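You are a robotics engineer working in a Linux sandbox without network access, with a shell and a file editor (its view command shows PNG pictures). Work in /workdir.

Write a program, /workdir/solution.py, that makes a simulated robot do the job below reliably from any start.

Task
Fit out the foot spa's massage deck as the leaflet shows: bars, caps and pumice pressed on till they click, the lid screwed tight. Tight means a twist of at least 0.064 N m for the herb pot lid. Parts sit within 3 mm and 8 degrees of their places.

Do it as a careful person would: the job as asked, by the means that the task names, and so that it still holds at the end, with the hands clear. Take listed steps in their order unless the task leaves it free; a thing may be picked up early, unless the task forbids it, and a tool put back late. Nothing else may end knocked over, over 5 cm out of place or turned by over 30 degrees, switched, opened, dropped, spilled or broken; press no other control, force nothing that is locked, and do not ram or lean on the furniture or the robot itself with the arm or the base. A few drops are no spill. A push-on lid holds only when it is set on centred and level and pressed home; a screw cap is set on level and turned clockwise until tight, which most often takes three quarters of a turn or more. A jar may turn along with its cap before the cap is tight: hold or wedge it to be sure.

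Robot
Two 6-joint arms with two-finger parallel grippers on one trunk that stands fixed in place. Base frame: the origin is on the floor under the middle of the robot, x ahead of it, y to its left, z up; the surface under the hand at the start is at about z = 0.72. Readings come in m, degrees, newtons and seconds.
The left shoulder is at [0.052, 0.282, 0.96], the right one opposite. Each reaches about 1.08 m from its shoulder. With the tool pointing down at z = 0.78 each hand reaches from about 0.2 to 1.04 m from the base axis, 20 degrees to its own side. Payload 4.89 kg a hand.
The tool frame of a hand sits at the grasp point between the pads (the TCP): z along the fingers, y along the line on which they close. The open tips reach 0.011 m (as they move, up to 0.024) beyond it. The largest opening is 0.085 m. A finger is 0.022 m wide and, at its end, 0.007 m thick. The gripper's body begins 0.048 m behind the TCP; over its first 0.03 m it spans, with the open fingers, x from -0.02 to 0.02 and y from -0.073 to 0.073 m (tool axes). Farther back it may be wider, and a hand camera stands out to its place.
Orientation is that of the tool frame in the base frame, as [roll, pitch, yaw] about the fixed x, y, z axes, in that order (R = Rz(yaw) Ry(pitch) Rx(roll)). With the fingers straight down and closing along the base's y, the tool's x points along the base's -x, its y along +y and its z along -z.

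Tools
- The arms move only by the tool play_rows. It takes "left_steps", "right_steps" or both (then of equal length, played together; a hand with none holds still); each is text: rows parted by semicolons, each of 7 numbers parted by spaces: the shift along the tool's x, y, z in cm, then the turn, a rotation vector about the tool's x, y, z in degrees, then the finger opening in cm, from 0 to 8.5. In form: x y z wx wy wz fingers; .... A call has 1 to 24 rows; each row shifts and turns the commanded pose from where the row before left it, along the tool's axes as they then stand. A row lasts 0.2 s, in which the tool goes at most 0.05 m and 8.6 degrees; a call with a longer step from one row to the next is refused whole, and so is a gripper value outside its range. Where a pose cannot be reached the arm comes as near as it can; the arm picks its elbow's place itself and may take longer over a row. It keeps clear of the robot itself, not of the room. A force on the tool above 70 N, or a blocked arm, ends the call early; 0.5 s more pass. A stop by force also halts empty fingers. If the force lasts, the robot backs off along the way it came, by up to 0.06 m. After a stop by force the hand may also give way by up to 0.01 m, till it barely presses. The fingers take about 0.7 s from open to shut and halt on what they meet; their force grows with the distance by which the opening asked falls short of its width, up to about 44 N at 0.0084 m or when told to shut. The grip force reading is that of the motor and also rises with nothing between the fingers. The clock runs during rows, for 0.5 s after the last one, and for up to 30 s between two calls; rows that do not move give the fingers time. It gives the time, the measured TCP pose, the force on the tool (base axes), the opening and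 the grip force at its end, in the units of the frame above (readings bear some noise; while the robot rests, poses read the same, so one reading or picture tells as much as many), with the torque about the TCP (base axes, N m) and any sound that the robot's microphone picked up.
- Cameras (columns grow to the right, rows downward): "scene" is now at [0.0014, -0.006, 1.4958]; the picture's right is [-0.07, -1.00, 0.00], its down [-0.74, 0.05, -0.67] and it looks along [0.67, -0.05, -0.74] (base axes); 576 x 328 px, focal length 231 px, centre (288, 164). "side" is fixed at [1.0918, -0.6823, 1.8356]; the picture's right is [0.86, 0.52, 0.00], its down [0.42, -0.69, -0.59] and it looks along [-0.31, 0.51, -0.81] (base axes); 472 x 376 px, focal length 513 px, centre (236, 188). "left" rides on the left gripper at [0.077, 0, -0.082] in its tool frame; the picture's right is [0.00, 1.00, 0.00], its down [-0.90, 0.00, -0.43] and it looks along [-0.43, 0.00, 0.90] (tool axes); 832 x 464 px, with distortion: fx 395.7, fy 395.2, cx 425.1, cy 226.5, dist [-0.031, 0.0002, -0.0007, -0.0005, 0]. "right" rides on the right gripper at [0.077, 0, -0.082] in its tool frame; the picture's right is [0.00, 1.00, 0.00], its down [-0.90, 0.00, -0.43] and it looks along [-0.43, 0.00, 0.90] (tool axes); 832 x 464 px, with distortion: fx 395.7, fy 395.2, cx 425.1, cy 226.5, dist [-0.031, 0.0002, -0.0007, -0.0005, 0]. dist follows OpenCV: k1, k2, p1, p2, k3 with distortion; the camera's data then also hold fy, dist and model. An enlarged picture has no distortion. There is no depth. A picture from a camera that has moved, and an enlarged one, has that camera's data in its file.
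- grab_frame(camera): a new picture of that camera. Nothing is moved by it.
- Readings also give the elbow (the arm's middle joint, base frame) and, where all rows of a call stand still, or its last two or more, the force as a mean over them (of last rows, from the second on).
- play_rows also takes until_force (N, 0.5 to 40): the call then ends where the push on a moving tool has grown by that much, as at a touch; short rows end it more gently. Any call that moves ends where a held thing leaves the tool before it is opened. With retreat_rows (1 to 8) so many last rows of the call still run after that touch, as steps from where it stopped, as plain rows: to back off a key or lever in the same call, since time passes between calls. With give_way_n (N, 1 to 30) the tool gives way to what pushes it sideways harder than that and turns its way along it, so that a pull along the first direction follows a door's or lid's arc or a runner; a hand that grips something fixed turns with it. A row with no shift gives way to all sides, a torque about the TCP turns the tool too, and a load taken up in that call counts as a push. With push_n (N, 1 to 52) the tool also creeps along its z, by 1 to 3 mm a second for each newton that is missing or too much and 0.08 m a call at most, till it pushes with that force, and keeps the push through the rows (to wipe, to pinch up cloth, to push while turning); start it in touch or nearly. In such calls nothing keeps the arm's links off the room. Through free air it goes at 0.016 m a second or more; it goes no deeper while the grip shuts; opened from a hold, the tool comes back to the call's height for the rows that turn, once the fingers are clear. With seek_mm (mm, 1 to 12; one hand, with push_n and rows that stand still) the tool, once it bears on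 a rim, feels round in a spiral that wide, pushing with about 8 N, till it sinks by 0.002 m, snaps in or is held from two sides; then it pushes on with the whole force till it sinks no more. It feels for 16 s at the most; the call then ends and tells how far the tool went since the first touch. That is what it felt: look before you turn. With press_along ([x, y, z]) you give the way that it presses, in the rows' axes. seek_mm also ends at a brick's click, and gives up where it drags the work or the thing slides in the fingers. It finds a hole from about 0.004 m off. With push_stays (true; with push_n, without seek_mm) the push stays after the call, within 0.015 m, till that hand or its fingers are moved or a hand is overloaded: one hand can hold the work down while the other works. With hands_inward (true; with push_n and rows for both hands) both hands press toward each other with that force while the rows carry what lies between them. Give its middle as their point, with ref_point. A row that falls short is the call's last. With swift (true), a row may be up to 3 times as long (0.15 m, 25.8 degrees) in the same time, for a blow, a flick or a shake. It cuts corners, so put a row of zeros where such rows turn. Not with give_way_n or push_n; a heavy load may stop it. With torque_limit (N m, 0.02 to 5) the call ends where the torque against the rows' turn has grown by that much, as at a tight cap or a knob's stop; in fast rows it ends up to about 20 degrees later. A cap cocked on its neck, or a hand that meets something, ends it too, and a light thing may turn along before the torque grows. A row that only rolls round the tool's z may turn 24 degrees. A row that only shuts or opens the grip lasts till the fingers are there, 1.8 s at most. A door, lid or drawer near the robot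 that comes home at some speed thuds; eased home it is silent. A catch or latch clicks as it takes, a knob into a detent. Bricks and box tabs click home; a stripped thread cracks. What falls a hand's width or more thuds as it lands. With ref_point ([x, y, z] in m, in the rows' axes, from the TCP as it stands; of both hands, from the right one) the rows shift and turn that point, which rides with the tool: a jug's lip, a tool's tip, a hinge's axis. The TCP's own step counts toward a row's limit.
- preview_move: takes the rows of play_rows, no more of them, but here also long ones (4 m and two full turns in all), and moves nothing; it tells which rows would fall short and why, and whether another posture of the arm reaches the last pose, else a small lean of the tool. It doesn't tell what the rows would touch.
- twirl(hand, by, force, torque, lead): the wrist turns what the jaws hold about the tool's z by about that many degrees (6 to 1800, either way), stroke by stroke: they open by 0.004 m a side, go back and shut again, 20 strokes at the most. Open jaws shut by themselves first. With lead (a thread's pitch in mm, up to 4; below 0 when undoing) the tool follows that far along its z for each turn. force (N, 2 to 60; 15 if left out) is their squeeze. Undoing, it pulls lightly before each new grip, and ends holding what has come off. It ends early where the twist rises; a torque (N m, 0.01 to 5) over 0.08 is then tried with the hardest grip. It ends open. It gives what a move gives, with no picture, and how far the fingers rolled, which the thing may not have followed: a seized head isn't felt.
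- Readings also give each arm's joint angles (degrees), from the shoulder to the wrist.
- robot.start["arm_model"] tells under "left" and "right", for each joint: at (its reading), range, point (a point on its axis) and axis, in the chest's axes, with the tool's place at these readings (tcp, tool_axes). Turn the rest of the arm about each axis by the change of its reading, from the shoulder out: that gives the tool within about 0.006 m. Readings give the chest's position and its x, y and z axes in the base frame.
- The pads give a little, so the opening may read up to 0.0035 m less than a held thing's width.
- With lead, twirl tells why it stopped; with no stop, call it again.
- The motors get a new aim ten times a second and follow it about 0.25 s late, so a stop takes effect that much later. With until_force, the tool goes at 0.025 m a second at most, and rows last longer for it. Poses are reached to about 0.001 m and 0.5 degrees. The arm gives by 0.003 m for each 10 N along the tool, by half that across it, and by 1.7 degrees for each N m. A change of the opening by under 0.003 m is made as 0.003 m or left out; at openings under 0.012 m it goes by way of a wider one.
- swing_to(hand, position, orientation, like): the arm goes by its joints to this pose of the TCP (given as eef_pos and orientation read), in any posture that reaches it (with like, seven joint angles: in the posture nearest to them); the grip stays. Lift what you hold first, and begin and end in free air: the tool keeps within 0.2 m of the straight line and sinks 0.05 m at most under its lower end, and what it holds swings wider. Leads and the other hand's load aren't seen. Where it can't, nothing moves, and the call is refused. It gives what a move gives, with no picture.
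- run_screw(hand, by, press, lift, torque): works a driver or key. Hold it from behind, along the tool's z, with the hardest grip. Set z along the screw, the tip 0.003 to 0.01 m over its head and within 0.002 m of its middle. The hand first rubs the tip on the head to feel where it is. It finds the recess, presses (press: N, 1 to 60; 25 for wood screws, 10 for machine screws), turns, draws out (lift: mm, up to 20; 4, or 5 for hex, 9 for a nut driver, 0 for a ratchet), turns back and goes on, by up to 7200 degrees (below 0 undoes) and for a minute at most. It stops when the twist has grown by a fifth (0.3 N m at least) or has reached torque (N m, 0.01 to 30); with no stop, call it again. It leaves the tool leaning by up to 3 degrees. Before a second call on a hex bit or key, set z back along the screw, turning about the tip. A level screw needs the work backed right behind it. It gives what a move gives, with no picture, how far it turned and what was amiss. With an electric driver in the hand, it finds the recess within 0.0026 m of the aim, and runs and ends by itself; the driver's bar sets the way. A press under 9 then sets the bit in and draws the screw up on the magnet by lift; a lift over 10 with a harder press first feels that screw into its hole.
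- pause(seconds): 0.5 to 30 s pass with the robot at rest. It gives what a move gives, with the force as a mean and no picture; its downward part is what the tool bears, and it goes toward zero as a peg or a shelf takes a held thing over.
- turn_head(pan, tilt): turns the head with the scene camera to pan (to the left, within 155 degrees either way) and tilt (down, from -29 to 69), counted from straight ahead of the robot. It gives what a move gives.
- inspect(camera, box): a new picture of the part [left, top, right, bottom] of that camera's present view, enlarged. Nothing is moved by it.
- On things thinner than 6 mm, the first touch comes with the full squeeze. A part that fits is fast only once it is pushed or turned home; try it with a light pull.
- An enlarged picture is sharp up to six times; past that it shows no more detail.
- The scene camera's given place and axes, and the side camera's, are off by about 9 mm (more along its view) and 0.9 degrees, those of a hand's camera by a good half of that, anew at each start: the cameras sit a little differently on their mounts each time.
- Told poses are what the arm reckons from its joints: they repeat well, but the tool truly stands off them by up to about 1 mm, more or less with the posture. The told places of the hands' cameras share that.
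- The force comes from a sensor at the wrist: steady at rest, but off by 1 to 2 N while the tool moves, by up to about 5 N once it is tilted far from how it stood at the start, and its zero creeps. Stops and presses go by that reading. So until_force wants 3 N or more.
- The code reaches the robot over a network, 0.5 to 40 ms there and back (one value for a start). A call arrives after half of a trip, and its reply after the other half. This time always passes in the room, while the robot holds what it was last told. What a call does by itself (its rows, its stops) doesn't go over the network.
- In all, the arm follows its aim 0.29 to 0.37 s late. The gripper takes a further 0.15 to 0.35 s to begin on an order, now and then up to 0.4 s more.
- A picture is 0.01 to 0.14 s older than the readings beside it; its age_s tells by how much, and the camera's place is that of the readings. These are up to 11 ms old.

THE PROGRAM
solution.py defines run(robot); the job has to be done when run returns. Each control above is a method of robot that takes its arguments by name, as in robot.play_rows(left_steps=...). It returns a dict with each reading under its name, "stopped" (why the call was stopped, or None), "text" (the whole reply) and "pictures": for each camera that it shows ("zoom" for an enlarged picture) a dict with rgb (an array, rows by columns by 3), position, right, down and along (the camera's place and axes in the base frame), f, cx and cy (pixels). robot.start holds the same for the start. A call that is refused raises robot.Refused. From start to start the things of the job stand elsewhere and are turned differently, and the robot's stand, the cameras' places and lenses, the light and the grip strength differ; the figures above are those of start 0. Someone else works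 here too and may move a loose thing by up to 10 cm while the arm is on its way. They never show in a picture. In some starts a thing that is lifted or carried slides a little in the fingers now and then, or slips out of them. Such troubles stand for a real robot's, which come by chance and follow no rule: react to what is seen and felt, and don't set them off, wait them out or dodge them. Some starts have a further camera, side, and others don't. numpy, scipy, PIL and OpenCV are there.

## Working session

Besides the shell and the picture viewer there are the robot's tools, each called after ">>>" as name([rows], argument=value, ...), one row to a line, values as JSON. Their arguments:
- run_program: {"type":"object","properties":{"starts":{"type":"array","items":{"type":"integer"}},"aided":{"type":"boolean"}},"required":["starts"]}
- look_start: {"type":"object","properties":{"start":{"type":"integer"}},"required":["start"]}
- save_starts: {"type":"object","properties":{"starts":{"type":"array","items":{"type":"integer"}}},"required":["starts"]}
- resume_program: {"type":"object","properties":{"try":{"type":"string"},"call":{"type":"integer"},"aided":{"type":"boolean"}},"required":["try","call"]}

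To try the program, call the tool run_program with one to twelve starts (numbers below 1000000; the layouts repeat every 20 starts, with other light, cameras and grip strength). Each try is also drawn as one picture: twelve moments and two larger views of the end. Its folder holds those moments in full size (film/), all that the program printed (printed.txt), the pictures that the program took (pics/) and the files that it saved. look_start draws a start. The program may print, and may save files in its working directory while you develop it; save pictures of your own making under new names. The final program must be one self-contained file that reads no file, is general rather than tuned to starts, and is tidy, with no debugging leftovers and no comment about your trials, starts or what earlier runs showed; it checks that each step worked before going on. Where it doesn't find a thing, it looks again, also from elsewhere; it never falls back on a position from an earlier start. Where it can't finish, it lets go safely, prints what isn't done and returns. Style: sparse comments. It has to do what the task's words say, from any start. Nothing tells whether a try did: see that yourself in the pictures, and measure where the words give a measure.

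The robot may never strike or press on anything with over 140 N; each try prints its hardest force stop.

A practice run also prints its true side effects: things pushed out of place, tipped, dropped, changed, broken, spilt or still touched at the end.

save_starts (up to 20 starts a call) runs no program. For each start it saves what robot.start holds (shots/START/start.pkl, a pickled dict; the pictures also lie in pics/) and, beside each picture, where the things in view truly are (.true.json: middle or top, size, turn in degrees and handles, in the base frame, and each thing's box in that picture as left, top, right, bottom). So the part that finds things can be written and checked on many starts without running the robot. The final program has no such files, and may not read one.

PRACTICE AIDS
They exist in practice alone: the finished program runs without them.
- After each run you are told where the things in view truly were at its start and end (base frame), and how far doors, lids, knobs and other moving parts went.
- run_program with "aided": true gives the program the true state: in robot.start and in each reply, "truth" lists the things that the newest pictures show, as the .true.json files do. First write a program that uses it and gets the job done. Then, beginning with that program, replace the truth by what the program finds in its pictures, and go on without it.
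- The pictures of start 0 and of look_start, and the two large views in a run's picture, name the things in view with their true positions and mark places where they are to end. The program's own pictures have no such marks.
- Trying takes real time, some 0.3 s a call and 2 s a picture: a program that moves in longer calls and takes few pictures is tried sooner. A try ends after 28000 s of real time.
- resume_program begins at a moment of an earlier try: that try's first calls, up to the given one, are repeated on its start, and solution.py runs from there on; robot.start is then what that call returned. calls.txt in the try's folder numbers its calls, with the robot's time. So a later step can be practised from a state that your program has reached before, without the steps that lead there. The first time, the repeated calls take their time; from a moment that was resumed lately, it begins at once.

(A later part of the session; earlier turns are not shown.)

>>> run_program(starts=[36,37,38,39,40,41,42,43,44,45,46,47])

```text
start 36: the program ran to its end; ended at 828 s after 426 calls; force stops 0; side effects: none; picture: runs/025_start36/film.png
truly, at the start (base frame, m): ribbed roller middle [0.815, 0.305, 0.741], turned -90.0 degrees; studded roller middle [0.815, 0.185, 0.741], turned -90.0 degrees; ribbed roller middle [0.815, 0.245, 0.741], turned -90.0 degrees; ribbed roller middle [0.705, 0.245, 0.741], turned -90.0 degrees; studded roller middle [0.705, 0.305, 0.741], turned -90.0 degrees; ribbed roller middle [0.705, 0.185, 0.741], turned -90.0 degrees; heel disc middle [0.585, 0.29, 0.734], turned -83.0 degrees; toe pad middle [0.851, -0.219, 0.736], turned 169.0 degrees; heel disc middle [0.56, 0.213, 0.734], turned 38.0 degrees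; toe pad middle [0.863, -0.303, 0.736], turned -80.0 degrees; herb basket middle [0.643, -0.327, 0.743], turned 127.0 degrees; pressed herb block middle [0.706, -0.336, 0.74], turned 83.0 degrees; keeper bar middle [0.605, 0.065, 0.733], turned -89.0 degrees; keeper bar middle [0.552, 0.065, 0.733], turned -89.0 degrees; keeper bar middle [0.552, -0.115, 0.733], turned -89.0 degrees; disc cap middle [0.621, -0.08, 0.735], turned -43.0 degrees
truly, at the end (base frame, m): ribbed roller middle [0.786, -0.047, 0.759], turned -90.0 degrees; studded roller middle [0.705, -0.001, 0.759], turned -90.0 degrees; ribbed roller middle [0.785, 0.046, 0.759], turned -90.0 degrees; ribbed roller middle [0.705, -0.047, 0.759], turned -90.0 degrees; studded roller middle [0.786, -0.001, 0.759], turned -90.0 degrees; ribbed roller middle [0.706, 0.046, 0.759], turned -90.0 degrees; heel disc middle [0.791, 0.108, 0.748], turned -83.0 degrees; toe pad middle [0.811, -0.107, 0.75], turned 90.0 degrees; heel disc middle [0.7, 0.108, 0.748], turned 38.0 degrees; toe pad middle [0.679, -0.107, 0.75], turned -90.0 degrees; herb basket middle [0.745, -0.141, 0.757], turned 128.0 degrees; pressed herb block middle [0.745, -0.141, 0.766], turned 83.0 degrees; keeper bar middle [0.825, 0.0, 0.772], turned -90.0 degrees; keeper bar middle [0.745, 0.0, 0.772], turned 90.0 degrees; keeper bar middle [0.665, 0.0, 0.772], turned 90.0 degrees; disc cap middle [0.7, 0.108, 0.763], turned -43.0 degrees
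Setback: the heel disc is not between the fingers.
The deck is fitted out.

start 37: the program ran to its end; ended at 820 s after 394 calls; force stops 0; side effects: none; picture: runs/025_start37/film.png
truly, at the start (base frame, m): ribbed roller middle [0.815, 0.114, 0.741], turned 132.0 degrees; studded roller middle [0.765, -0.015, 0.741], turned -90.0 degrees; ribbed roller middle [0.765, 0.045, 0.741], turned -90.0 degrees; ribbed roller middle [0.655, 0.045, 0.741], turned -90.0 degrees; studded roller middle [0.655, 0.105, 0.741], turned -90.0 degrees; ribbed roller middle [0.655, -0.015, 0.741], turned -90.0 degrees; heel disc middle [0.535, 0.09, 0.734], turned -83.0 degrees; toe pad middle [0.747, -0.418, 0.736], turned -126.0 degrees; heel disc middle [0.512, -0.003, 0.734], turned 35.0 degrees; toe pad middle [0.775, -0.515, 0.736], turned -95.0 degrees; herb basket middle [0.598, -0.427, 0.743], turned 172.0 degrees; pressed herb block middle [0.525, -0.434, 0.74], turned -47.0 degrees; keeper bar middle [0.555, -0.135, 0.733], turned -89.0 degrees; keeper bar middle [0.502, -0.135, 0.733], turned -89.0 degrees; keeper bar middle [0.502, -0.315, 0.733], turned -89.0 degrees; disc cap middle [0.592, 0.007, 0.735], turned 68.0 degrees
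truly, at the end (base frame, m): ribbed roller middle [0.736, -0.246, 0.759], turned 90.0 degrees; studded roller middle [0.735, -0.2, 0.759], turned -90.0 degrees; ribbed roller middle [0.655, -0.246, 0.759], turned -90.0 degrees; ribbed roller middle [0.736, -0.154, 0.759], turned -90.0 degrees; studded roller middle [0.655, -0.2, 0.759], turned -90.0 degrees; ribbed roller middle [0.656, -0.154, 0.759], turned -90.0 degrees; heel disc middle [0.741, -0.092, 0.748], turned -83.0 degrees; toe pad middle [0.762, -0.307, 0.75], turned 90.0 degrees; heel disc middle [0.649, -0.092, 0.748], turned 35.0 degrees; toe pad middle [0.629, -0.306, 0.75], turned 90.0 degrees; herb basket middle [0.696, -0.341, 0.757], turned 172.0 degrees; pressed herb block middle [0.695, -0.341, 0.766], turned -48.0 degrees; keeper bar middle [0.775, -0.2, 0.772], turned -90.0 degrees; keeper bar middle [0.615, -0.2, 0.772], turned -90.0 degrees; keeper bar middle [0.695, -0.2, 0.772], turned -90.0 degrees; disc cap middle [0.741, -0.092, 0.763], turned 68.0 degrees
The deck is fitted out.

start 38: the program ran to its end; ended at 759 s after 391 calls; force stops 0; side effects: none; picture: runs/025_start38/film.png
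truly, at the start (base frame, m): ribbed roller middle [0.765, 0.205, 0.741], turned -90.0 degrees; studded roller middle [0.765, 0.085, 0.741], turned -90.0 degrees; ribbed roller middle [0.765, 0.145, 0.741], turned -90.0 degrees; ribbed roller middle [0.655, 0.145, 0.741], turned -90.0 degrees; studded roller middle [0.655, 0.205, 0.741], turned -90.0 degrees; ribbed roller middle [0.672, 0.085, 0.741], turned -87.0 degrees; heel disc middle [0.535, 0.19, 0.734], turned -83.0 degrees; toe pad middle [0.597, -0.326, 0.736], turned -179.0 degrees; heel disc middle [0.562, 0.107, 0.734], turned 44.0 degrees; toe pad middle [0.537, -0.407, 0.736], turned 28.0 degrees; herb basket middle [0.685, -0.335, 0.743], turned -86.0 degrees; pressed herb block middle [0.601, -0.447, 0.74], turned -180.0 degrees; keeper bar middle [0.553, -0.048, 0.733], turned -86.0 degrees; keeper bar middle [0.502, -0.035, 0.733], turned -89.0 degrees; keeper bar middle [0.502, -0.215, 0.733], turned -89.0 degrees; disc cap middle [0.562, -0.153, 0.735], turned -47.0 degrees
truly, at the end (base frame, m): ribbed roller middle [0.736, -0.147, 0.759], turned -90.0 degrees; studded roller middle [0.655, -0.1, 0.759], turned -90.0 degrees; ribbed roller middle [0.656, -0.147, 0.759], turned -90.0 degrees; ribbed roller middle [0.736, -0.055, 0.759], turned -90.0 degrees; studded roller middle [0.735, -0.101, 0.759], turned -90.0 degrees; ribbed roller middle [0.655, -0.054, 0.759], turned -90.0 degrees; heel disc middle [0.65, 0.007, 0.748], turned -80.0 degrees; toe pad middle [0.761, -0.208, 0.75], turned 90.0 degrees; heel disc middle [0.742, 0.007, 0.748], turned 44.0 degrees; toe pad middle [0.628, -0.207, 0.75], turned -90.0 degrees; herb basket middle [0.695, -0.241, 0.757], turned -85.0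 degrees; pressed herb block middle [0.695, -0.241, 0.766], turned 180.0 degrees; keeper bar middle [0.775, -0.101, 0.772], turned -90.0 degrees; keeper bar middle [0.695, -0.1, 0.772], turned -90.0 degrees; keeper bar middle [0.615, -0.1, 0.772], turned -90.0 degrees; disc cap middle [0.65, 0.008, 0.763], turned -49.0 degrees
The deck is fitted out.

start 39: the program ran to its end; ended at 862 s after 428 calls; force stops 0; side effects: none; picture: runs/025_start39/film.png
truly, at the start (base frame, m): ribbed roller middle [0.916, 0.267, 0.741], turned -83.0 degrees; studded roller middle [0.865, 0.135, 0.741], turned -90.0 degrees; ribbed roller middle [0.865, 0.195, 0.741], turned -90.0 degrees; ribbed roller middle [0.755, 0.195, 0.741], turned -90.0 degrees; studded roller middle [0.755, 0.255, 0.741], turned -90.0 degrees; ribbed roller middle [0.755, 0.135, 0.741], turned -90.0 degrees; heel disc middle [0.638, 0.223, 0.734], turned 172.0 degrees; toe pad middle [0.652, -0.368, 0.736], turned 16.0 degrees; heel disc middle [0.599, 0.141, 0.734], turned 14.0 degrees; toe pad middle [0.777, -0.289, 0.736], turned 168.0 degrees; herb basket middle [0.874, -0.286, 0.743], turned -55.0 degrees; pressed herb block middle [0.888, -0.395, 0.74], turned -152.0 degrees; keeper bar middle [0.655, 0.015, 0.733], turned -89.0 degrees; keeper bar middle [0.602, 0.015, 0.733], turned -89.0 degrees; keeper bar middle [0.602, -0.165, 0.733], turned -89.0 degrees; disc cap middle [0.653, -0.198, 0.735], turned 157.0 degrees
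truly, at the end (base frame, m): ribbed roller middle [0.835, -0.095, 0.759], turned -90.0 degrees; studded roller middle [0.836, -0.05, 0.759], turned -90.0 degrees; ribbed roller middle [0.836, -0.004, 0.759], turned -90.0 degrees; ribbed roller middle [0.756, -0.095, 0.759], turned -90.0 degrees; studded roller middle [0.756, -0.05, 0.759], turned -90.0 degrees; ribbed roller middle [0.756, -0.003, 0.759], turned -90.0 degrees; heel disc middle [0.842, 0.058, 0.748], turned 172.0 degrees; toe pad middle [0.729, -0.157, 0.75], turned 90.0 degrees; heel disc middle [0.749, 0.059, 0.748], turned 14.0 degrees; toe pad middle [0.861, -0.157, 0.75], turned -90.0 degrees; herb basket middle [0.795, -0.191, 0.757], turned -54.0 degrees; pressed herb block middle [0.795, -0.19, 0.766], turned -151.0 degrees; keeper bar middle [0.795, -0.05, 0.772], turned -90.0 degrees; keeper bar middle [0.875, -0.05, 0.772], turned 90.0 degrees; keeper bar middle [0.715, -0.05, 0.772], turned -90.0 degrees; disc cap middle [0.75, 0.058, 0.763], turned 157.0 degrees
Setback: the keeper bar is not between the fingers.
The deck is fitted out.

start 40: the program ran to its end; ended at 821 s after 399 calls; force stops 0; side effects: none; picture: runs/025_start40/film.png
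truly, at the start (base frame, m): ribbed roller middle [0.868, 0.248, 0.741], turned -102.0 degrees; studded roller middle [0.815, 0.135, 0.741], turned -90.0 degrees; ribbed roller middle [0.815, 0.195, 0.741], turned -90.0 degrees; ribbed roller middle [0.705, 0.195, 0.741], turned -90.0 degrees; studded roller middle [0.746, 0.263, 0.741], turned 173.0 degrees; ribbed roller middle [0.705, 0.135, 0.741], turned -90.0 degrees; heel disc middle [0.585, 0.24, 0.734], turned -83.0 degrees; toe pad middle [0.643, -0.275, 0.736], turned 174.0 degrees; heel disc middle [0.585, 0.155, 0.734], turned -89.0 degrees; toe pad middle [0.823, -0.345, 0.736], turned -32.0 degrees; herb basket middle [0.762, -0.3, 0.743], turned -83.0 degrees; pressed herb block middle [0.869, -0.157, 0.74], turned -87.0 degrees; keeper bar middle [0.605, 0.015, 0.733], turned -89.0 degrees; keeper bar middle [0.552, 0.015, 0.733], turned -89.0 degrees; keeper bar middle [0.552, -0.165, 0.733], turned -89.0 degrees; disc cap middle [0.638, 0.145, 0.735], turned -136.0 degrees
truly, at the end (base frame, m): ribbed roller middle [0.705, -0.004, 0.759], turned -90.0 degrees; studded roller middle [0.785, -0.05, 0.759], turned -91.0 degrees; ribbed roller middle [0.786, -0.097, 0.759], turned -90.0 degrees; ribbed roller middle [0.785, -0.005, 0.759], turned -90.0 degrees; studded roller middle [0.706, -0.05, 0.759], turned 90.0 degrees; ribbed roller middle [0.704, -0.096, 0.759], turned -90.0 degrees; heel disc middle [0.791, 0.058, 0.748], turned -83.0 degrees; toe pad middle [0.678, -0.157, 0.75], turned -90.0 degrees; heel disc middle [0.699, 0.058, 0.748], turned -89.0 degrees; toe pad middle [0.811, -0.157, 0.75], turned -90.0 degrees; herb basket middle [0.745, -0.191, 0.757], turned -83.0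 degrees; pressed herb block middle [0.745, -0.191, 0.766], turned -87.0 degrees; keeper bar middle [0.825, -0.051, 0.772], turned -90.0 degrees; keeper bar middle [0.745, -0.05, 0.772], turned 90.0 degrees; keeper bar middle [0.665, -0.05, 0.772], turned 90.0 degrees; disc cap middle [0.792, 0.058, 0.763], turned -136.0 degrees
Setback: the keeper bar has slid in the fingers.
The deck is fitted out.

start 41: the program ran to its end; ended at 767 s after 370 calls; force stops 0; side effects: none; picture: runs/025_start41/film.png
truly, at the start (base frame, m): ribbed roller middle [0.865, 0.305, 0.741], turned -90.0 degrees; studded roller middle [0.865, 0.185, 0.741], turned -90.0 degrees; ribbed roller middle [0.865, 0.245, 0.741], turned -90.0 degrees; ribbed roller middle [0.772, 0.275, 0.741], turned -93.0 degrees; studded roller middle [0.703, 0.31, 0.741], turned -4.0 degrees; ribbed roller middle [0.755, 0.185, 0.741], turned -90.0 degrees; heel disc middle [0.635, 0.29, 0.734], turned -83.0 degrees; toe pad middle [0.866, -0.239, 0.736], turned 83.0 degrees; heel disc middle [0.635, 0.205, 0.734], turned -89.0 degrees; toe pad middle [0.906, -0.301, 0.736], turned 110.0 degrees; herb basket middle [0.615, -0.252, 0.743], turned 105.0 degrees; pressed herb block middle [0.619, -0.327, 0.74], turned -29.0 degrees; keeper bar middle [0.655, 0.065, 0.733], turned -89.0 degrees; keeper bar middle [0.602, 0.065, 0.733], turned -89.0 degrees; keeper bar middle [0.602, -0.115, 0.733], turned -89.0 degrees; disc cap middle [0.644, -0.047, 0.735], turned -137.0 degrees
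truly, at the end (base frame, m): ribbed roller middle [0.755, -0.046, 0.759], turned -90.0 degrees; studded roller middle [0.836, 0.0, 0.759], turned -90.0 degrees; ribbed roller middle [0.836, 0.045, 0.759], turned -90.0 degrees; ribbed roller middle [0.756, 0.046, 0.759], turned -90.0 degrees; studded roller middle [0.755, 0.0, 0.759], turned -90.0 degrees; ribbed roller middle [0.835, -0.047, 0.759], turned -90.0 degrees; heel disc middle [0.842, 0.107, 0.748], turned -84.0 degrees; toe pad middle [0.729, -0.107, 0.75], turned -90.0 degrees; heel disc middle [0.75, 0.108, 0.748], turned -89.0 degrees; toe pad middle [0.861, -0.108, 0.75], turned 90.0 degrees; herb basket middle [0.794, -0.142, 0.757], turned 105.0 degrees; pressed herb block middle [0.794, -0.142, 0.766], turned -30.0 degrees; keeper bar middle [0.795, 0.0, 0.772], turned -91.0 degrees; keeper bar middle [0.715, 0.0, 0.772], turned -90.0 degrees; keeper bar middle [0.875, -0.001, 0.772], turned -90.0 degrees; disc cap middle [0.75, 0.108, 0.763], turned -137.0 degrees
The deck is fitted out.

start 42: the program ran to its end; ended at 778 s after 379 calls; force stops 0; side effects: none; picture: runs/025_start42/film.png
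truly, at the start (base frame, m): ribbed roller middle [0.815, 0.105, 0.741], turned -90.0 degrees; studded roller middle [0.825, -0.015, 0.741], turned -94.0 degrees; ribbed roller middle [0.815, 0.045, 0.741], turned -90.0 degrees; ribbed roller middle [0.705, 0.045, 0.741], turned -90.0 degrees; studded roller middle [0.705, 0.105, 0.741], turned -90.0 degrees; ribbed roller middle [0.705, -0.015, 0.741], turned -90.0 degrees; heel disc middle [0.598, 0.079, 0.734], turned 110.0 degrees; toe pad middle [0.676, -0.416, 0.736], turned 88.0 degrees; heel disc middle [0.585, 0.005, 0.734], turned -89.0 degrees; toe pad middle [0.766, -0.541, 0.736], turned -155.0 degrees; herb basket middle [0.834, -0.437, 0.743], turned 93.0 degrees; pressed herb block middle [0.654, -0.48, 0.74], turned 85.0 degrees; keeper bar middle [0.605, -0.135, 0.733], turned -89.0 degrees; keeper bar middle [0.552, -0.135, 0.733], turned -89.0 degrees; keeper bar middle [0.552, -0.315, 0.733], turned -89.0 degrees; disc cap middle [0.639, -0.03, 0.735], turned -100.0 degrees
truly, at the end (base frame, m): ribbed roller middle [0.706, -0.155, 0.759], turned -90.0 degrees; studded roller middle [0.785, -0.201, 0.759], turned -90.0 degrees; ribbed roller middle [0.785, -0.246, 0.759], turned -90.0 degrees; ribbed roller middle [0.785, -0.154, 0.759], turned -90.0 degrees; studded roller middle [0.704, -0.2, 0.759], turned -90.0 degrees; ribbed roller middle [0.705, -0.246, 0.759], turned -90.0 degrees; heel disc middle [0.792, -0.092, 0.748], turned 95.0 degrees; toe pad middle [0.678, -0.307, 0.75], turned -90.0 degrees; heel disc middle [0.699, -0.092, 0.748], turned -89.0 degrees; toe pad middle [0.811, -0.308, 0.75], turned 90.0 degrees; herb basket middle [0.745, -0.341, 0.757], turned 93.0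 degrees; pressed herb block middle [0.745, -0.342, 0.766], turned 84.0 degrees; keeper bar middle [0.825, -0.201, 0.772], turned -90.0 degrees; keeper bar middle [0.745, -0.2, 0.772], turned -90.0 degrees; keeper bar middle [0.665, -0.2, 0.772], turned -90.0 degrees; disc cap middle [0.699, -0.092, 0.763], turned -84.0 degrees
The deck is fitted out.

start 43: the program ran to its end; ended at 868 s after 441 calls; force stops 0; side effects: none; picture: runs/025_start43/film.png
truly, at the start (base frame, m): ribbed roller middle [0.665, 0.255, 0.741], turned -90.0 degrees; studded roller middle [0.692, 0.137, 0.741], turned -84.0 degrees; ribbed roller middle [0.665, 0.195, 0.741], turned -90.0 degrees; ribbed roller middle [0.555, 0.195, 0.741], turned -90.0 degrees; studded roller middle [0.555, 0.255, 0.741], turned -90.0 degrees; ribbed roller middle [0.555, 0.135, 0.741], turned -90.0 degrees; heel disc middle [0.476, 0.223, 0.734], turned -83.0 degrees; toe pad middle [0.522, -0.343, 0.736], turned -148.0 degrees; heel disc middle [0.435, 0.155, 0.734], turned -89.0 degrees; toe pad middle [0.681, -0.347, 0.736], turned 7.0 degrees; herb basket middle [0.679, -0.268, 0.743], turned -151.0 degrees; pressed herb block middle [0.617, -0.336, 0.74], turned 109.0 degrees; keeper bar middle [0.455, 0.015, 0.733], turned -89.0 degrees; keeper bar middle [0.402, 0.015, 0.733], turned -89.0 degrees; keeper bar middle [0.402, -0.165, 0.733], turned -89.0 degrees; disc cap middle [0.449, -0.135, 0.735], turned -161.0 degrees
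truly, at the end (base frame, m): ribbed roller middle [0.555, -0.096, 0.759], turned -90.0 degrees; studded roller middle [0.556, -0.05, 0.759], turned -90.0 degrees; ribbed roller middle [0.635, -0.096, 0.759], turned -90.0 degrees; ribbed roller middle [0.636, -0.004, 0.759], turned -90.0 degrees; studded roller middle [0.636, -0.05, 0.759], turned -90.0 degrees; ribbed roller middle [0.556, -0.004, 0.759], turned -90.0 degrees; heel disc middle [0.642, 0.058, 0.748], turned -83.0 degrees; toe pad middle [0.529, -0.157, 0.75], turned 90.0 degrees; heel disc middle [0.549, 0.059, 0.748], turned -89.0 degrees; toe pad middle [0.66, -0.157, 0.75], turned -90.0 degrees; herb basket middle [0.595, -0.191, 0.757], turned -152.0 degrees; pressed herb block middle [0.594, -0.191, 0.766], turned 108.0 degrees; keeper bar middle [0.675, -0.05, 0.772], turned -90.0 degrees; keeper bar middle [0.595, -0.05, 0.772], turned -90.0 degrees; keeper bar middle [0.515, -0.05, 0.772], turned -90.0 degrees; disc cap middle [0.642, 0.058, 0.763], turned -131.0 degrees
Setback: the left arm was stopped on its way.
Setback: the toe pad has slid in the fingers.
The deck is fitted out.

start 44: the program ran to its end; ended at 797 s after 396 calls; force stops 0; side effects: none; picture: runs/025_start44/film.png
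truly, at the start (base frame, m): ribbed roller middle [0.715, 0.155, 0.741], turned -90.0 degrees; studded roller middle [0.715, 0.035, 0.741], turned -90.0 degrees; ribbed roller middle [0.715, 0.095, 0.741], turned -90.0 degrees; ribbed roller middle [0.605, 0.095, 0.741], turned -90.0 degrees; studded roller middle [0.605, 0.155, 0.741], turned -90.0 degrees; ribbed roller middle [0.605, 0.035, 0.741], turned -90.0 degrees; heel disc middle [0.465, 0.135, 0.734], turned -27.0 degrees; toe pad middle [0.746, -0.381, 0.736], turned 82.0 degrees; heel disc middle [0.519, 0.046, 0.734], turned 157.0 degrees; toe pad middle [0.759, -0.458, 0.736], turned -116.0 degrees; herb basket middle [0.635, -0.385, 0.743], turned -86.0 degrees; pressed herb block middle [0.468, -0.39, 0.74], turned -117.0 degrees; keeper bar middle [0.505, -0.085, 0.733], turned -89.0 degrees; keeper bar middle [0.452, -0.085, 0.733], turned -89.0 degrees; keeper bar middle [0.452, -0.265, 0.733], turned -89.0 degrees; disc cap middle [0.519, -0.19, 0.735], turned 178.0 degrees
truly, at the end (base frame, m): ribbed roller middle [0.685, -0.196, 0.759], turned -90.0 degrees; studded roller middle [0.605, -0.151, 0.759], turned -90.0 degrees; ribbed roller middle [0.686, -0.104, 0.759], turned -90.0 degrees; ribbed roller middle [0.605, -0.196, 0.759], turned -90.0 degrees; studded roller middle [0.685, -0.15, 0.759], turned -90.0 degrees; ribbed roller middle [0.606, -0.104, 0.759], turned -90.0 degrees; heel disc middle [0.691, -0.043, 0.748], turned -27.0 degrees; toe pad middle [0.579, -0.257, 0.75], turned 90.0 degrees; heel disc middle [0.6, -0.042, 0.748], turned 157.0 degrees; toe pad middle [0.711, -0.258, 0.75], turned -90.0 degrees; herb basket middle [0.644, -0.291, 0.757], turned -86.0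 degrees; pressed herb block middle [0.645, -0.291, 0.766], turned -118.0 degrees; keeper bar middle [0.725, -0.15, 0.772], turned -90.0 degrees; keeper bar middle [0.565, -0.15, 0.772], turned 90.0 degrees; keeper bar middle [0.645, -0.15, 0.772], turned 90.0 degrees; disc cap middle [0.599, -0.042, 0.763], turned 177.0 degrees
Setback: the disc cap has slid in the fingers.
The deck is fitted out.

start 45: the program ran to its end; ended at 825 s after 416 calls; force stops 0; side effects: none; picture: runs/025_start45/film.png
truly, at the start (base frame, m): ribbed roller middle [0.808, 0.165, 0.741], turned -147.0 degrees; studded roller middle [0.765, 0.035, 0.741], turned -90.0 degrees; ribbed roller middle [0.765, 0.095, 0.741], turned -90.0 degrees; ribbed roller middle [0.655, 0.095, 0.741], turned -90.0 degrees; studded roller middle [0.625, 0.16, 0.741], turned 75.0 degrees; ribbed roller middle [0.655, 0.035, 0.741], turned -90.0 degrees; heel disc middle [0.535, 0.14, 0.734], turned -83.0 degrees; toe pad middle [0.748, -0.405, 0.736], turned -14.0 degrees; heel disc middle [0.525, 0.049, 0.734], turned 159.0 degrees; toe pad middle [0.781, -0.493, 0.736], turned 91.0 degrees; herb basket middle [0.685, -0.385, 0.743], turned -86.0 degrees; pressed herb block middle [0.511, -0.467, 0.74], turned -64.0 degrees; keeper bar middle [0.555, -0.085, 0.733], turned -89.0 degrees; keeper bar middle [0.502, -0.085, 0.733], turned -89.0 degrees; keeper bar middle [0.502, -0.265, 0.733], turned -89.0 degrees; disc cap middle [0.571, -0.227, 0.735], turned 37.0 degrees
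truly, at the end (base frame, m): ribbed roller middle [0.736, -0.195, 0.759], turned -90.0 degrees; studded roller middle [0.656, -0.15, 0.759], turned -90.0 degrees; ribbed roller middle [0.656, -0.196, 0.759], turned -90.0 degrees; ribbed roller middle [0.736, -0.104, 0.759], turned -90.0 degrees; studded roller middle [0.736, -0.15, 0.759], turned 90.0 degrees; ribbed roller middle [0.656, -0.104, 0.759], turned -90.0 degrees; heel disc middle [0.742, -0.042, 0.748], turned -83.0 degrees; toe pad middle [0.762, -0.257, 0.75], turned -90.0 degrees; heel disc middle [0.65, -0.041, 0.748], turned 159.0 degrees; toe pad middle [0.63, -0.256, 0.75], turned -90.0 degrees; herb basket middle [0.696, -0.292, 0.757], turned -86.0 degrees; pressed herb block middle [0.696, -0.291, 0.766], turned -63.0 degrees; keeper bar middle [0.776, -0.15, 0.772], turned -90.0 degrees; keeper bar middle [0.696, -0.15, 0.772], turned -90.0 degrees; keeper bar middle [0.616, -0.15, 0.772], turned -90.0 degrees; disc cap middle [0.65, -0.042, 0.763], turned 34.0 degrees
Setback: the toe pad has slid in the fingers.
The deck is fitted out.

start 46: the program ran to its end; ended at 924 s after 461 calls; force stops 0; side effects: none; picture: runs/025_start46/film.png
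truly, at the start (base frame, m): ribbed roller middle [0.765, 0.205, 0.741], turned -90.0 degrees; studded roller middle [0.765, 0.085, 0.741], turned -90.0 degrees; ribbed roller middle [0.765, 0.145, 0.741], turned -90.0 degrees; ribbed roller middle [0.655, 0.145, 0.741], turned -90.0 degrees; studded roller middle [0.655, 0.205, 0.741], turned -90.0 degrees; ribbed roller middle [0.655, 0.085, 0.741], turned -90.0 degrees; heel disc middle [0.535, 0.19, 0.734], turned -83.0 degrees; toe pad middle [0.695, -0.351, 0.736], turned -175.0 degrees; heel disc middle [0.56, 0.09, 0.734], turned 175.0 degrees; toe pad middle [0.796, -0.367, 0.736], turned 123.0 degrees; herb basket middle [0.523, -0.43, 0.743], turned 41.0 degrees; pressed herb block middle [0.504, -0.367, 0.74], turned 143.0 degrees; keeper bar middle [0.56, -0.055, 0.733], turned -95.0 degrees; keeper bar middle [0.502, -0.035, 0.733], turned -89.0 degrees; keeper bar middle [0.502, -0.215, 0.733], turned -89.0 degrees; disc cap middle [0.545, -0.176, 0.735], turned -41.0 degrees
truly, at the end (base frame, m): ribbed roller middle [0.656, -0.146, 0.759], turned -90.0 degrees; studded roller middle [0.736, -0.1, 0.759], turned -90.0 degrees; ribbed roller middle [0.736, -0.054, 0.759], turned -90.0 degrees; ribbed roller middle [0.735, -0.147, 0.759], turned -90.0 degrees; studded roller middle [0.656, -0.1, 0.759], turned -90.0 degrees; ribbed roller middle [0.656, -0.054, 0.759], turned -90.0 degrees; heel disc middle [0.65, 0.008, 0.748], turned -84.0 degrees; toe pad middle [0.761, -0.207, 0.75], turned 90.0 degrees; heel disc middle [0.742, 0.008, 0.748], turned 175.0 degrees; toe pad middle [0.629, -0.207, 0.75], turned 90.0 degrees; herb basket middle [0.695, -0.241, 0.757], turned 41.0 degrees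; pressed herb block middle [0.694, -0.241, 0.766], turned 146.0 degrees; keeper bar middle [0.775, -0.1, 0.772], turned 90.0 degrees; keeper bar middle [0.695, -0.1, 0.772], turned 90.0 degrees; keeper bar middle [0.615, -0.1, 0.772], turned -90.0 degrees; disc cap middle [0.742, 0.008, 0.763], turned -40.0 degrees
Setback: the left arm was stopped on its way.
Setback: the keeper bar is not between the fingers.
Setback: the left arm was stopped on its way.
Setback: the herb block has slid in the fingers.
The deck is fitted out.

start 47: the program ran to its end; ended at 777 s after 378 calls; force stops 0; side effects: none; picture: runs/025_start47/film.png
truly, at the start (base frame, m): ribbed roller middle [0.715, 0.305, 0.741], turned -90.0 degrees; studded roller middle [0.715, 0.185, 0.741], turned -90.0 degrees; ribbed roller middle [0.715, 0.245, 0.741], turned -90.0 degrees; ribbed roller middle [0.605, 0.245, 0.741], turned -90.0 degrees; studded roller middle [0.605, 0.305, 0.741], turned -90.0 degrees; ribbed roller middle [0.605, 0.185, 0.741], turned -90.0 degrees; heel disc middle [0.498, 0.258, 0.734], turned 92.0 degrees; toe pad middle [0.752, -0.241, 0.736], turned -150.0 degrees; heel disc middle [0.471, 0.186, 0.734], turned -69.0 degrees; toe pad middle [0.66, -0.249, 0.736], turned -81.0 degrees; herb basket middle [0.554, -0.22, 0.743], turned 93.0 degrees; pressed herb block middle [0.66, -0.32, 0.74], turned 68.0 degrees; keeper bar middle [0.505, 0.065, 0.733], turned -89.0 degrees; keeper bar middle [0.449, 0.05, 0.733], turned -69.0 degrees; keeper bar middle [0.452, -0.115, 0.733], turned -89.0 degrees; disc cap middle [0.522, -0.055, 0.735], turned -30.0 degrees
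truly, at the end (base frame, m): ribbed roller middle [0.685, -0.046, 0.759], turned -90.0 degrees; studded roller middle [0.604, 0.0, 0.759], turned -90.0 degrees; ribbed roller middle [0.605, 0.046, 0.759], turned -90.0 degrees; ribbed roller middle [0.605, -0.046, 0.759], turned -90.0 degrees; studded roller middle [0.685, 0.0, 0.759], turned -90.0 degrees; ribbed roller middle [0.684, 0.045, 0.759], turned -90.0 degrees; heel disc middle [0.599, 0.108, 0.748], turned 92.0 degrees; toe pad middle [0.579, -0.106, 0.75], turned 90.0 degrees; heel disc middle [0.691, 0.108, 0.748], turned -70.0 degrees; toe pad middle [0.71, -0.107, 0.75], turned -90.0 degrees; herb basket middle [0.645, -0.141, 0.757], turned 93.0 degrees; pressed herb block middle [0.644, -0.142, 0.766], turned 67.0 degrees; keeper bar middle [0.645, 0.0, 0.772], turned -90.0 degrees; keeper bar middle [0.725, 0.0, 0.772], turned -90.0 degrees; keeper bar middle [0.565, 0.0, 0.772], turned -90.0 degrees; disc cap middle [0.691, 0.108, 0.763], turned -30.0 degrees
The deck is fitted out.
```

```bash
cd /workdir && ls runs/025_start36 runs/025_start36/film && tail -n 25 runs/025_start36/calls.txt | cut -c1-220 && cat runs/025_start46/printed.txt
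```

```text
runs/025_start36:
calls.txt
film
film.png
pics
printed.txt
solution.py

runs/025_start36/film:
00_0s.png
01_33s.png
02_80s.png
03_104s.png
04_153s.png
05_191s.png
06_270s.png
07_334s.png
08_463s.png
09_571s.png
10_769s.png
11_828s.png
402 785.5 s inspect
403 789.4 s play_rows
404 790.4 s play_rows
405 790.4 s inspect
406 792.2 s play_rows
407 795.6 s play_rows
408 795.6 s inspect
409 798.1 s play_rows
410 799.6 s play_rows
411 802.4 s play_rows
412 803.5 s play_rows
413 803.5 s inspect
414 804.9 s play_rows
415 807.7 s play_rows
416 809.1 s play_rows
417 810.3 s play_rows
418 811.9 s play_rows
419 813.3 s play_rows
420 816.0 s play_rows
421 817.9 s play_rows
422 819.5 s play_rows
423 820.7 s play_rows
424 822.9 s play_rows
425 822.9 s inspect
426 828.3 s play_rows
Setback: the left arm was stopped on its way.
Setback: the keeper bar is not between the fingers.
Setback: the left arm was stopped on its way.
Setback: the herb block has slid in the fingers.
The deck is fitted out.
```

View /workdir/runs/025_start46/film.png

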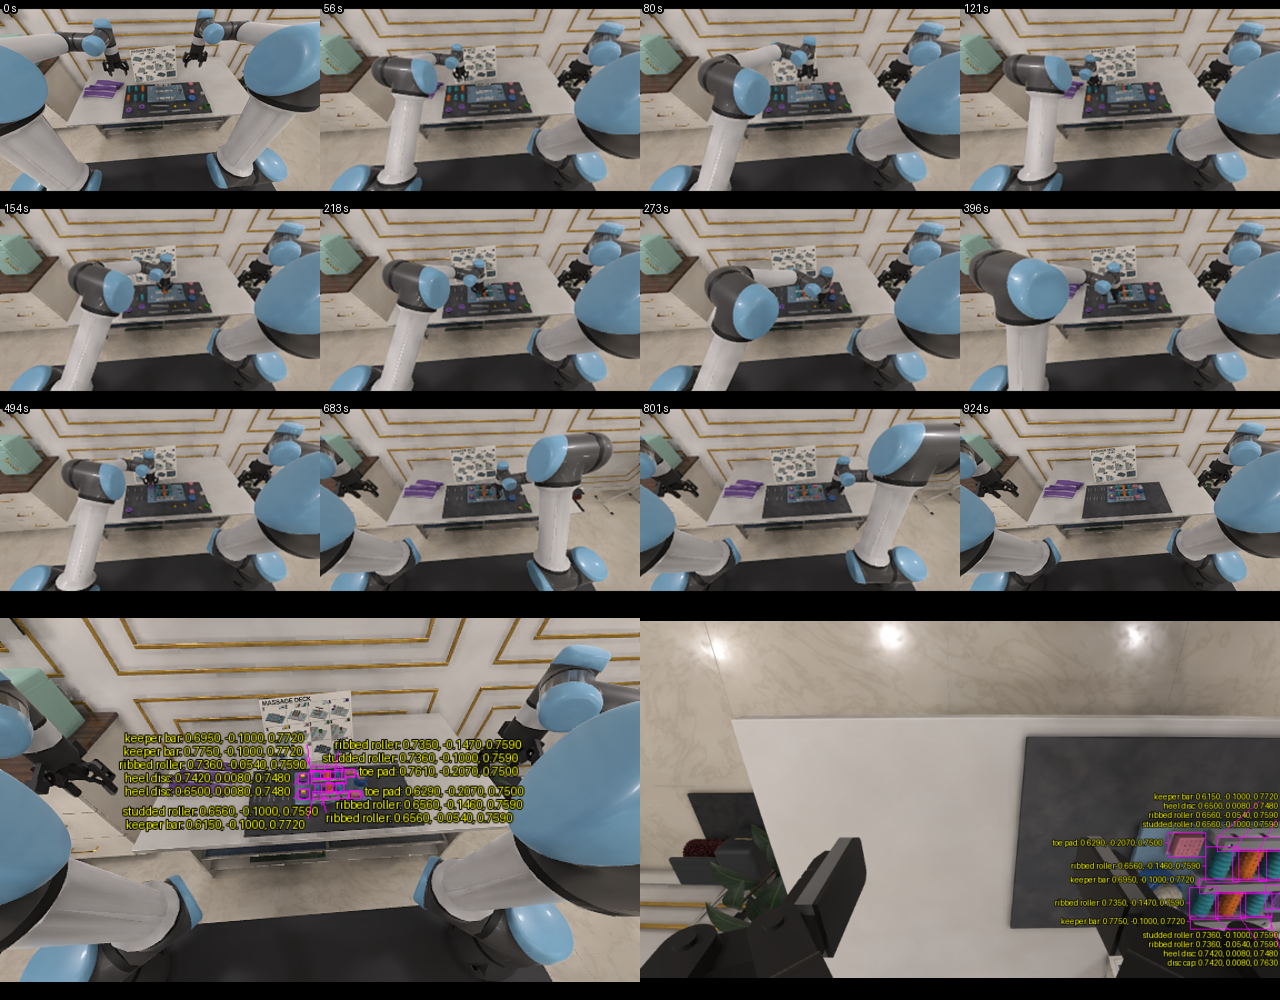

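```bash
cd /workdir && python3 - <<'EOF'
import glob,cv2,numpy as np
tiles=[]
for s in range(36,48):
    f=sorted(glob.glob(f'runs/025_start{s}/pics/*zoom*.png'))[-1]
    im=cv2.imread(f)[50:380,130:700].copy()
    cv2.putText(im,str(s),(4,24),0,0.8,(0,255,255),2); tiles.append(im)
cv2.imwrite('pics/end25.png',np.vstack([np.hstack(tiles[i:i+3]) for i in range(0,12,3)]))
EOF
for s in 36 37 38 39 40 41 42 43 44 45 46 47; do echo -n "$s twirls: "; grep twirl runs/025_start$s/calls.txt | tr '\n' ';'; echo; done; ls runs/025_start43/pics | head -5
```

```text
36 twirls: 398 769.4 s twirl;399 781.9 s twirl;
37 twirls: 366 759.9 s twirl;367 772.5 s twirl;
38 twirls: 362 701.0 s twirl;363 713.3 s twirl;
39 twirls: 400 802.6 s twirl;401 815.0 s twirl;
40 twirls: 370 760.5 s twirl;371 773.0 s twirl;
41 twirls: 342 707.3 s twirl;343 720.0 s twirl;
42 twirls: 351 716.9 s twirl;352 730.1 s twirl;
43 twirls: 402 780.5 s twirl;403 793.1 s twirl;
44 twirls: 367 737.6 s twirl;368 750.1 s twirl;
45 twirls: 387 766.1 s twirl;388 778.2 s twirl;
46 twirls: 433 866.3 s twirl;434 878.4 s twirl;
47 twirls: 350 715.1 s twirl;351 728.2 s twirl;
000_left.json
000_left.png
000_right.json
000_right.png
000_scene.json
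```

View /workdir/pics/end25.png

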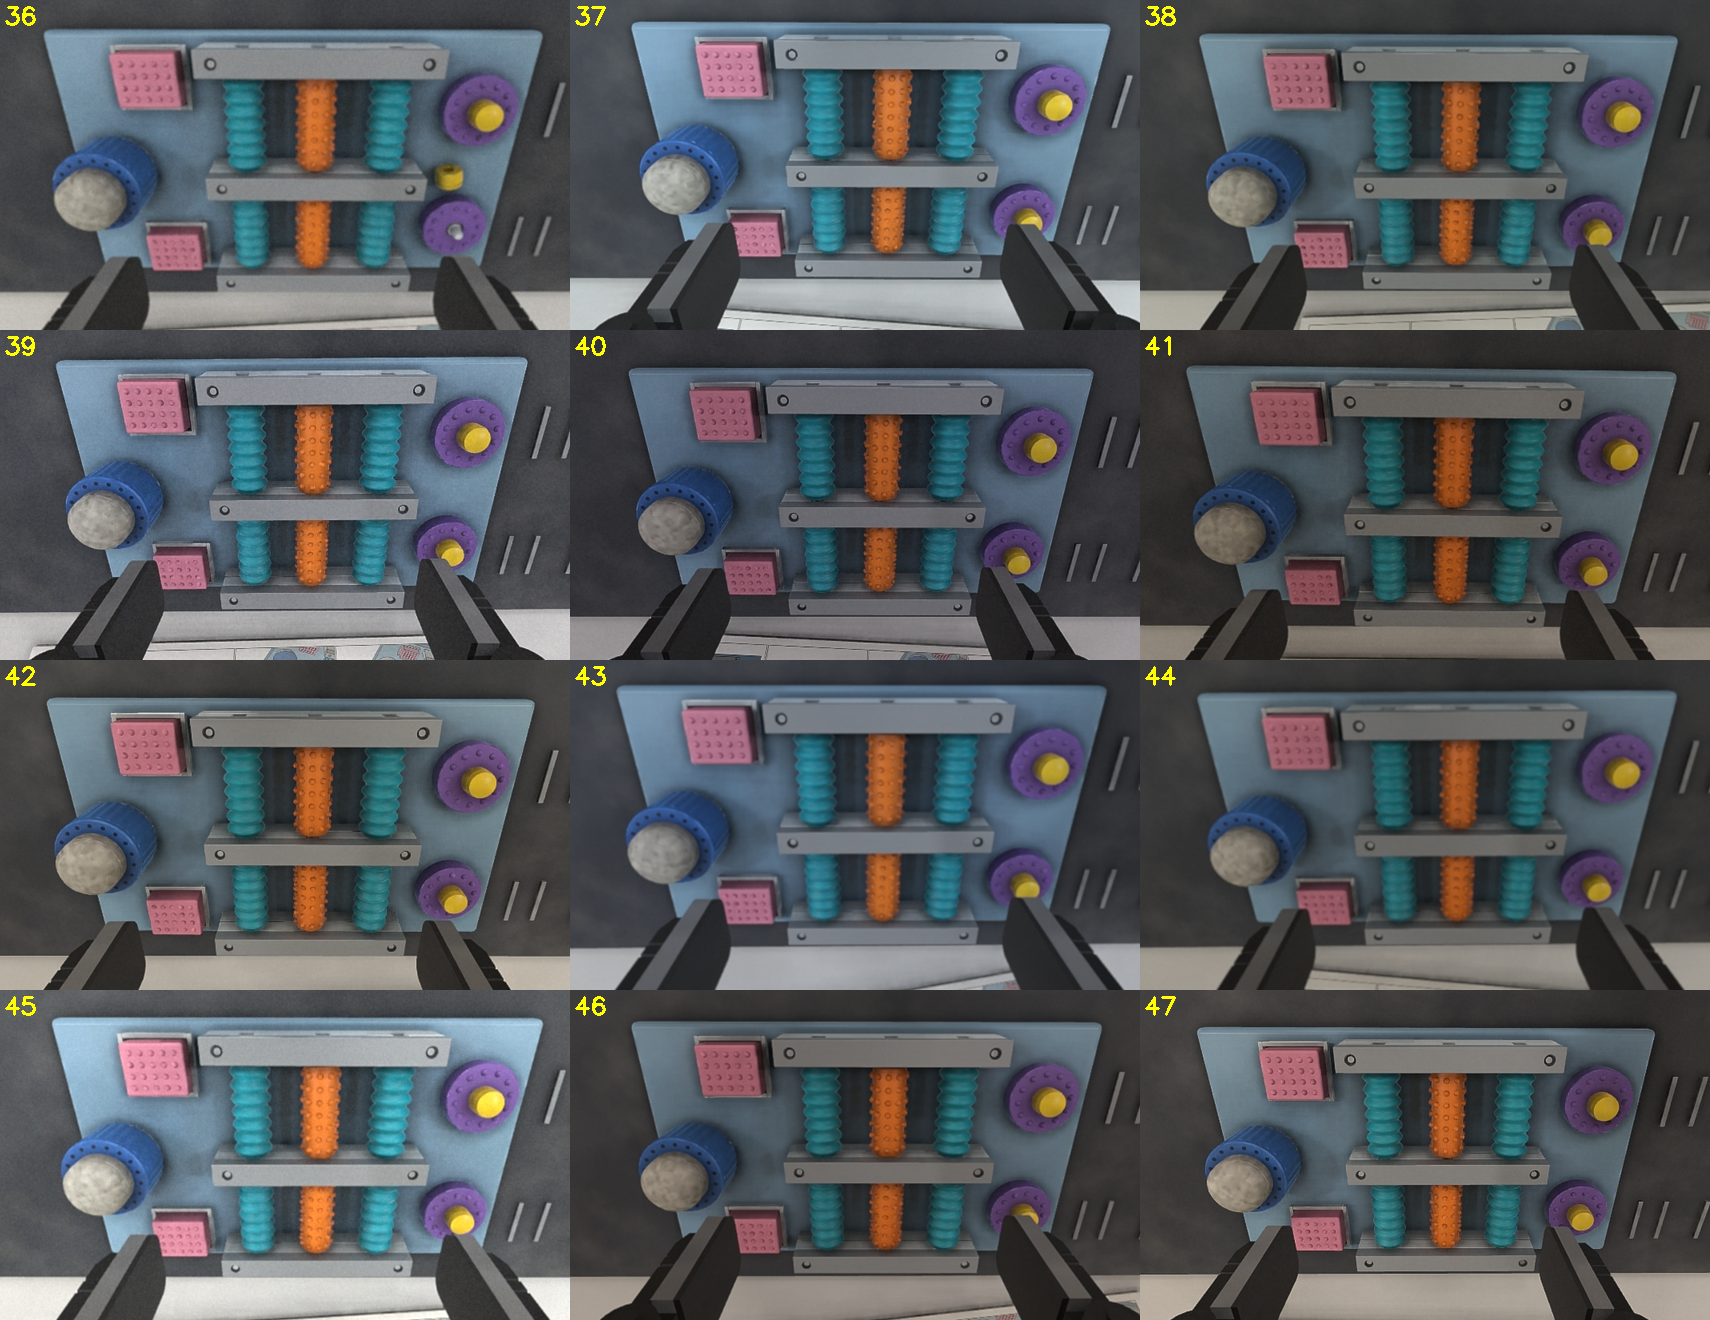

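```bash
cd /workdir && python3 - <<'EOF'
import glob,cv2,numpy as np
F=sorted(glob.glob('runs/025_start36/pics/*zoom*.png'))
print(len(F))
def yellow(im):
    h=cv2.cvtColor(im,cv2.COLOR_BGR2HSV); return ((abs(h[...,0].astype(int)-24)<5)&(h[...,1]>150)).sum()
idx=[i for i,f in enumerate(F) if yellow(cv2.imread(f))>2000]
print([(i,F[i][-12:]) for i in idx])
a=idx[0]-1
tiles=[]
for i in range(a,a+9):
    im=cv2.resize(cv2.imread(F[i]),None,fx=0.68,fy=0.68); cv2.putText(im,F[i][-12:-9],(4,24),0,0.8,(0,255,255),2); tiles.append(im)
cv2.imwrite('pics/m1.png',np.vstack([np.hstack(tiles[i:i+3]) for i in range(0,9,3)]))
EOF
awk '$1>=255 && $1<=320' runs/025_start36/calls.txt | tr '\n' ';'
```

```text
92
[(22, '097_zoom.png'), (26, '116_zoom.png'), (30, '134_zoom.png'), (38, '178_zoom.png'), (40, '194_zoom.png'), (41, '197_zoom.png'), (42, '204_zoom.png'), (59, '272_zoom.png'), (60, '275_zoom.png'), (61, '280_zoom.png'), (63, '318_zoom.png'), (64, '322_zoom.png'), (65, '327_zoom.png')]
255 477.9 s play_rows;256 478.9 s play_rows;257 480.3 s play_rows;258 482.0 s play_rows;259 483.0 s play_rows;260 484.4 s play_rows;261 486.3 s play_rows;262 487.9 s play_rows;263 489.2 s play_rows;264 490.2 s play_rows;265 491.6 s play_rows;266 494.2 s play_rows;267 496.0 s play_rows;268 497.6 s play_rows;269 499.5 s play_rows;270 501.7 s play_rows;271 503.5 s play_rows;272 505.7 s play_rows;273 506.9 s play_rows;274 509.5 s play_rows;275 509.6 s inspect;276 512.5 s play_rows;277 512.5 s inspect;278 514.3 s play_rows;279 517.7 s play_rows;280 517.7 s inspect;281 519.4 s play_rows;282 520.7 s play_rows;283 523.3 s play_rows;284 524.9 s play_rows;285 525.0 s inspect;286 526.3 s play_rows;287 529.3 s play_rows;288 530.9 s play_rows;289 532.1 s play_rows;290 533.1 s play_rows;291 534.5 s play_rows;292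 536.9 s play_rows;293 538.7 s play_rows;294 540.3 s play_rows;295 541.6 s play_rows;296 544.0 s play_rows;297 544.0 s inspect;298 549.6 s play_rows;299 555.0 s play_rows;300 555.0 s inspect;301 558.4 s play_rows;302 558.4 s inspect;303 560.4 s play_rows;304 563.8 s play_rows;305 563.9 s inspect;306 565.7 s play_rows;307 567.0 s play_rows;308 571.2 s play_rows;309 573.6 s play_rows;310 573.6 s inspect;311 575.1 s play_rows;312 577.9 s play_rows;313 579.5 s play_rows;314 580.7 s play_rows;315 585.3 s play_rows;316 585.4 s inspect;317 589.9 s play_rows;318 590.0 s inspect;319 591.8 s play_rows;320 595.2 s play_rows;
```

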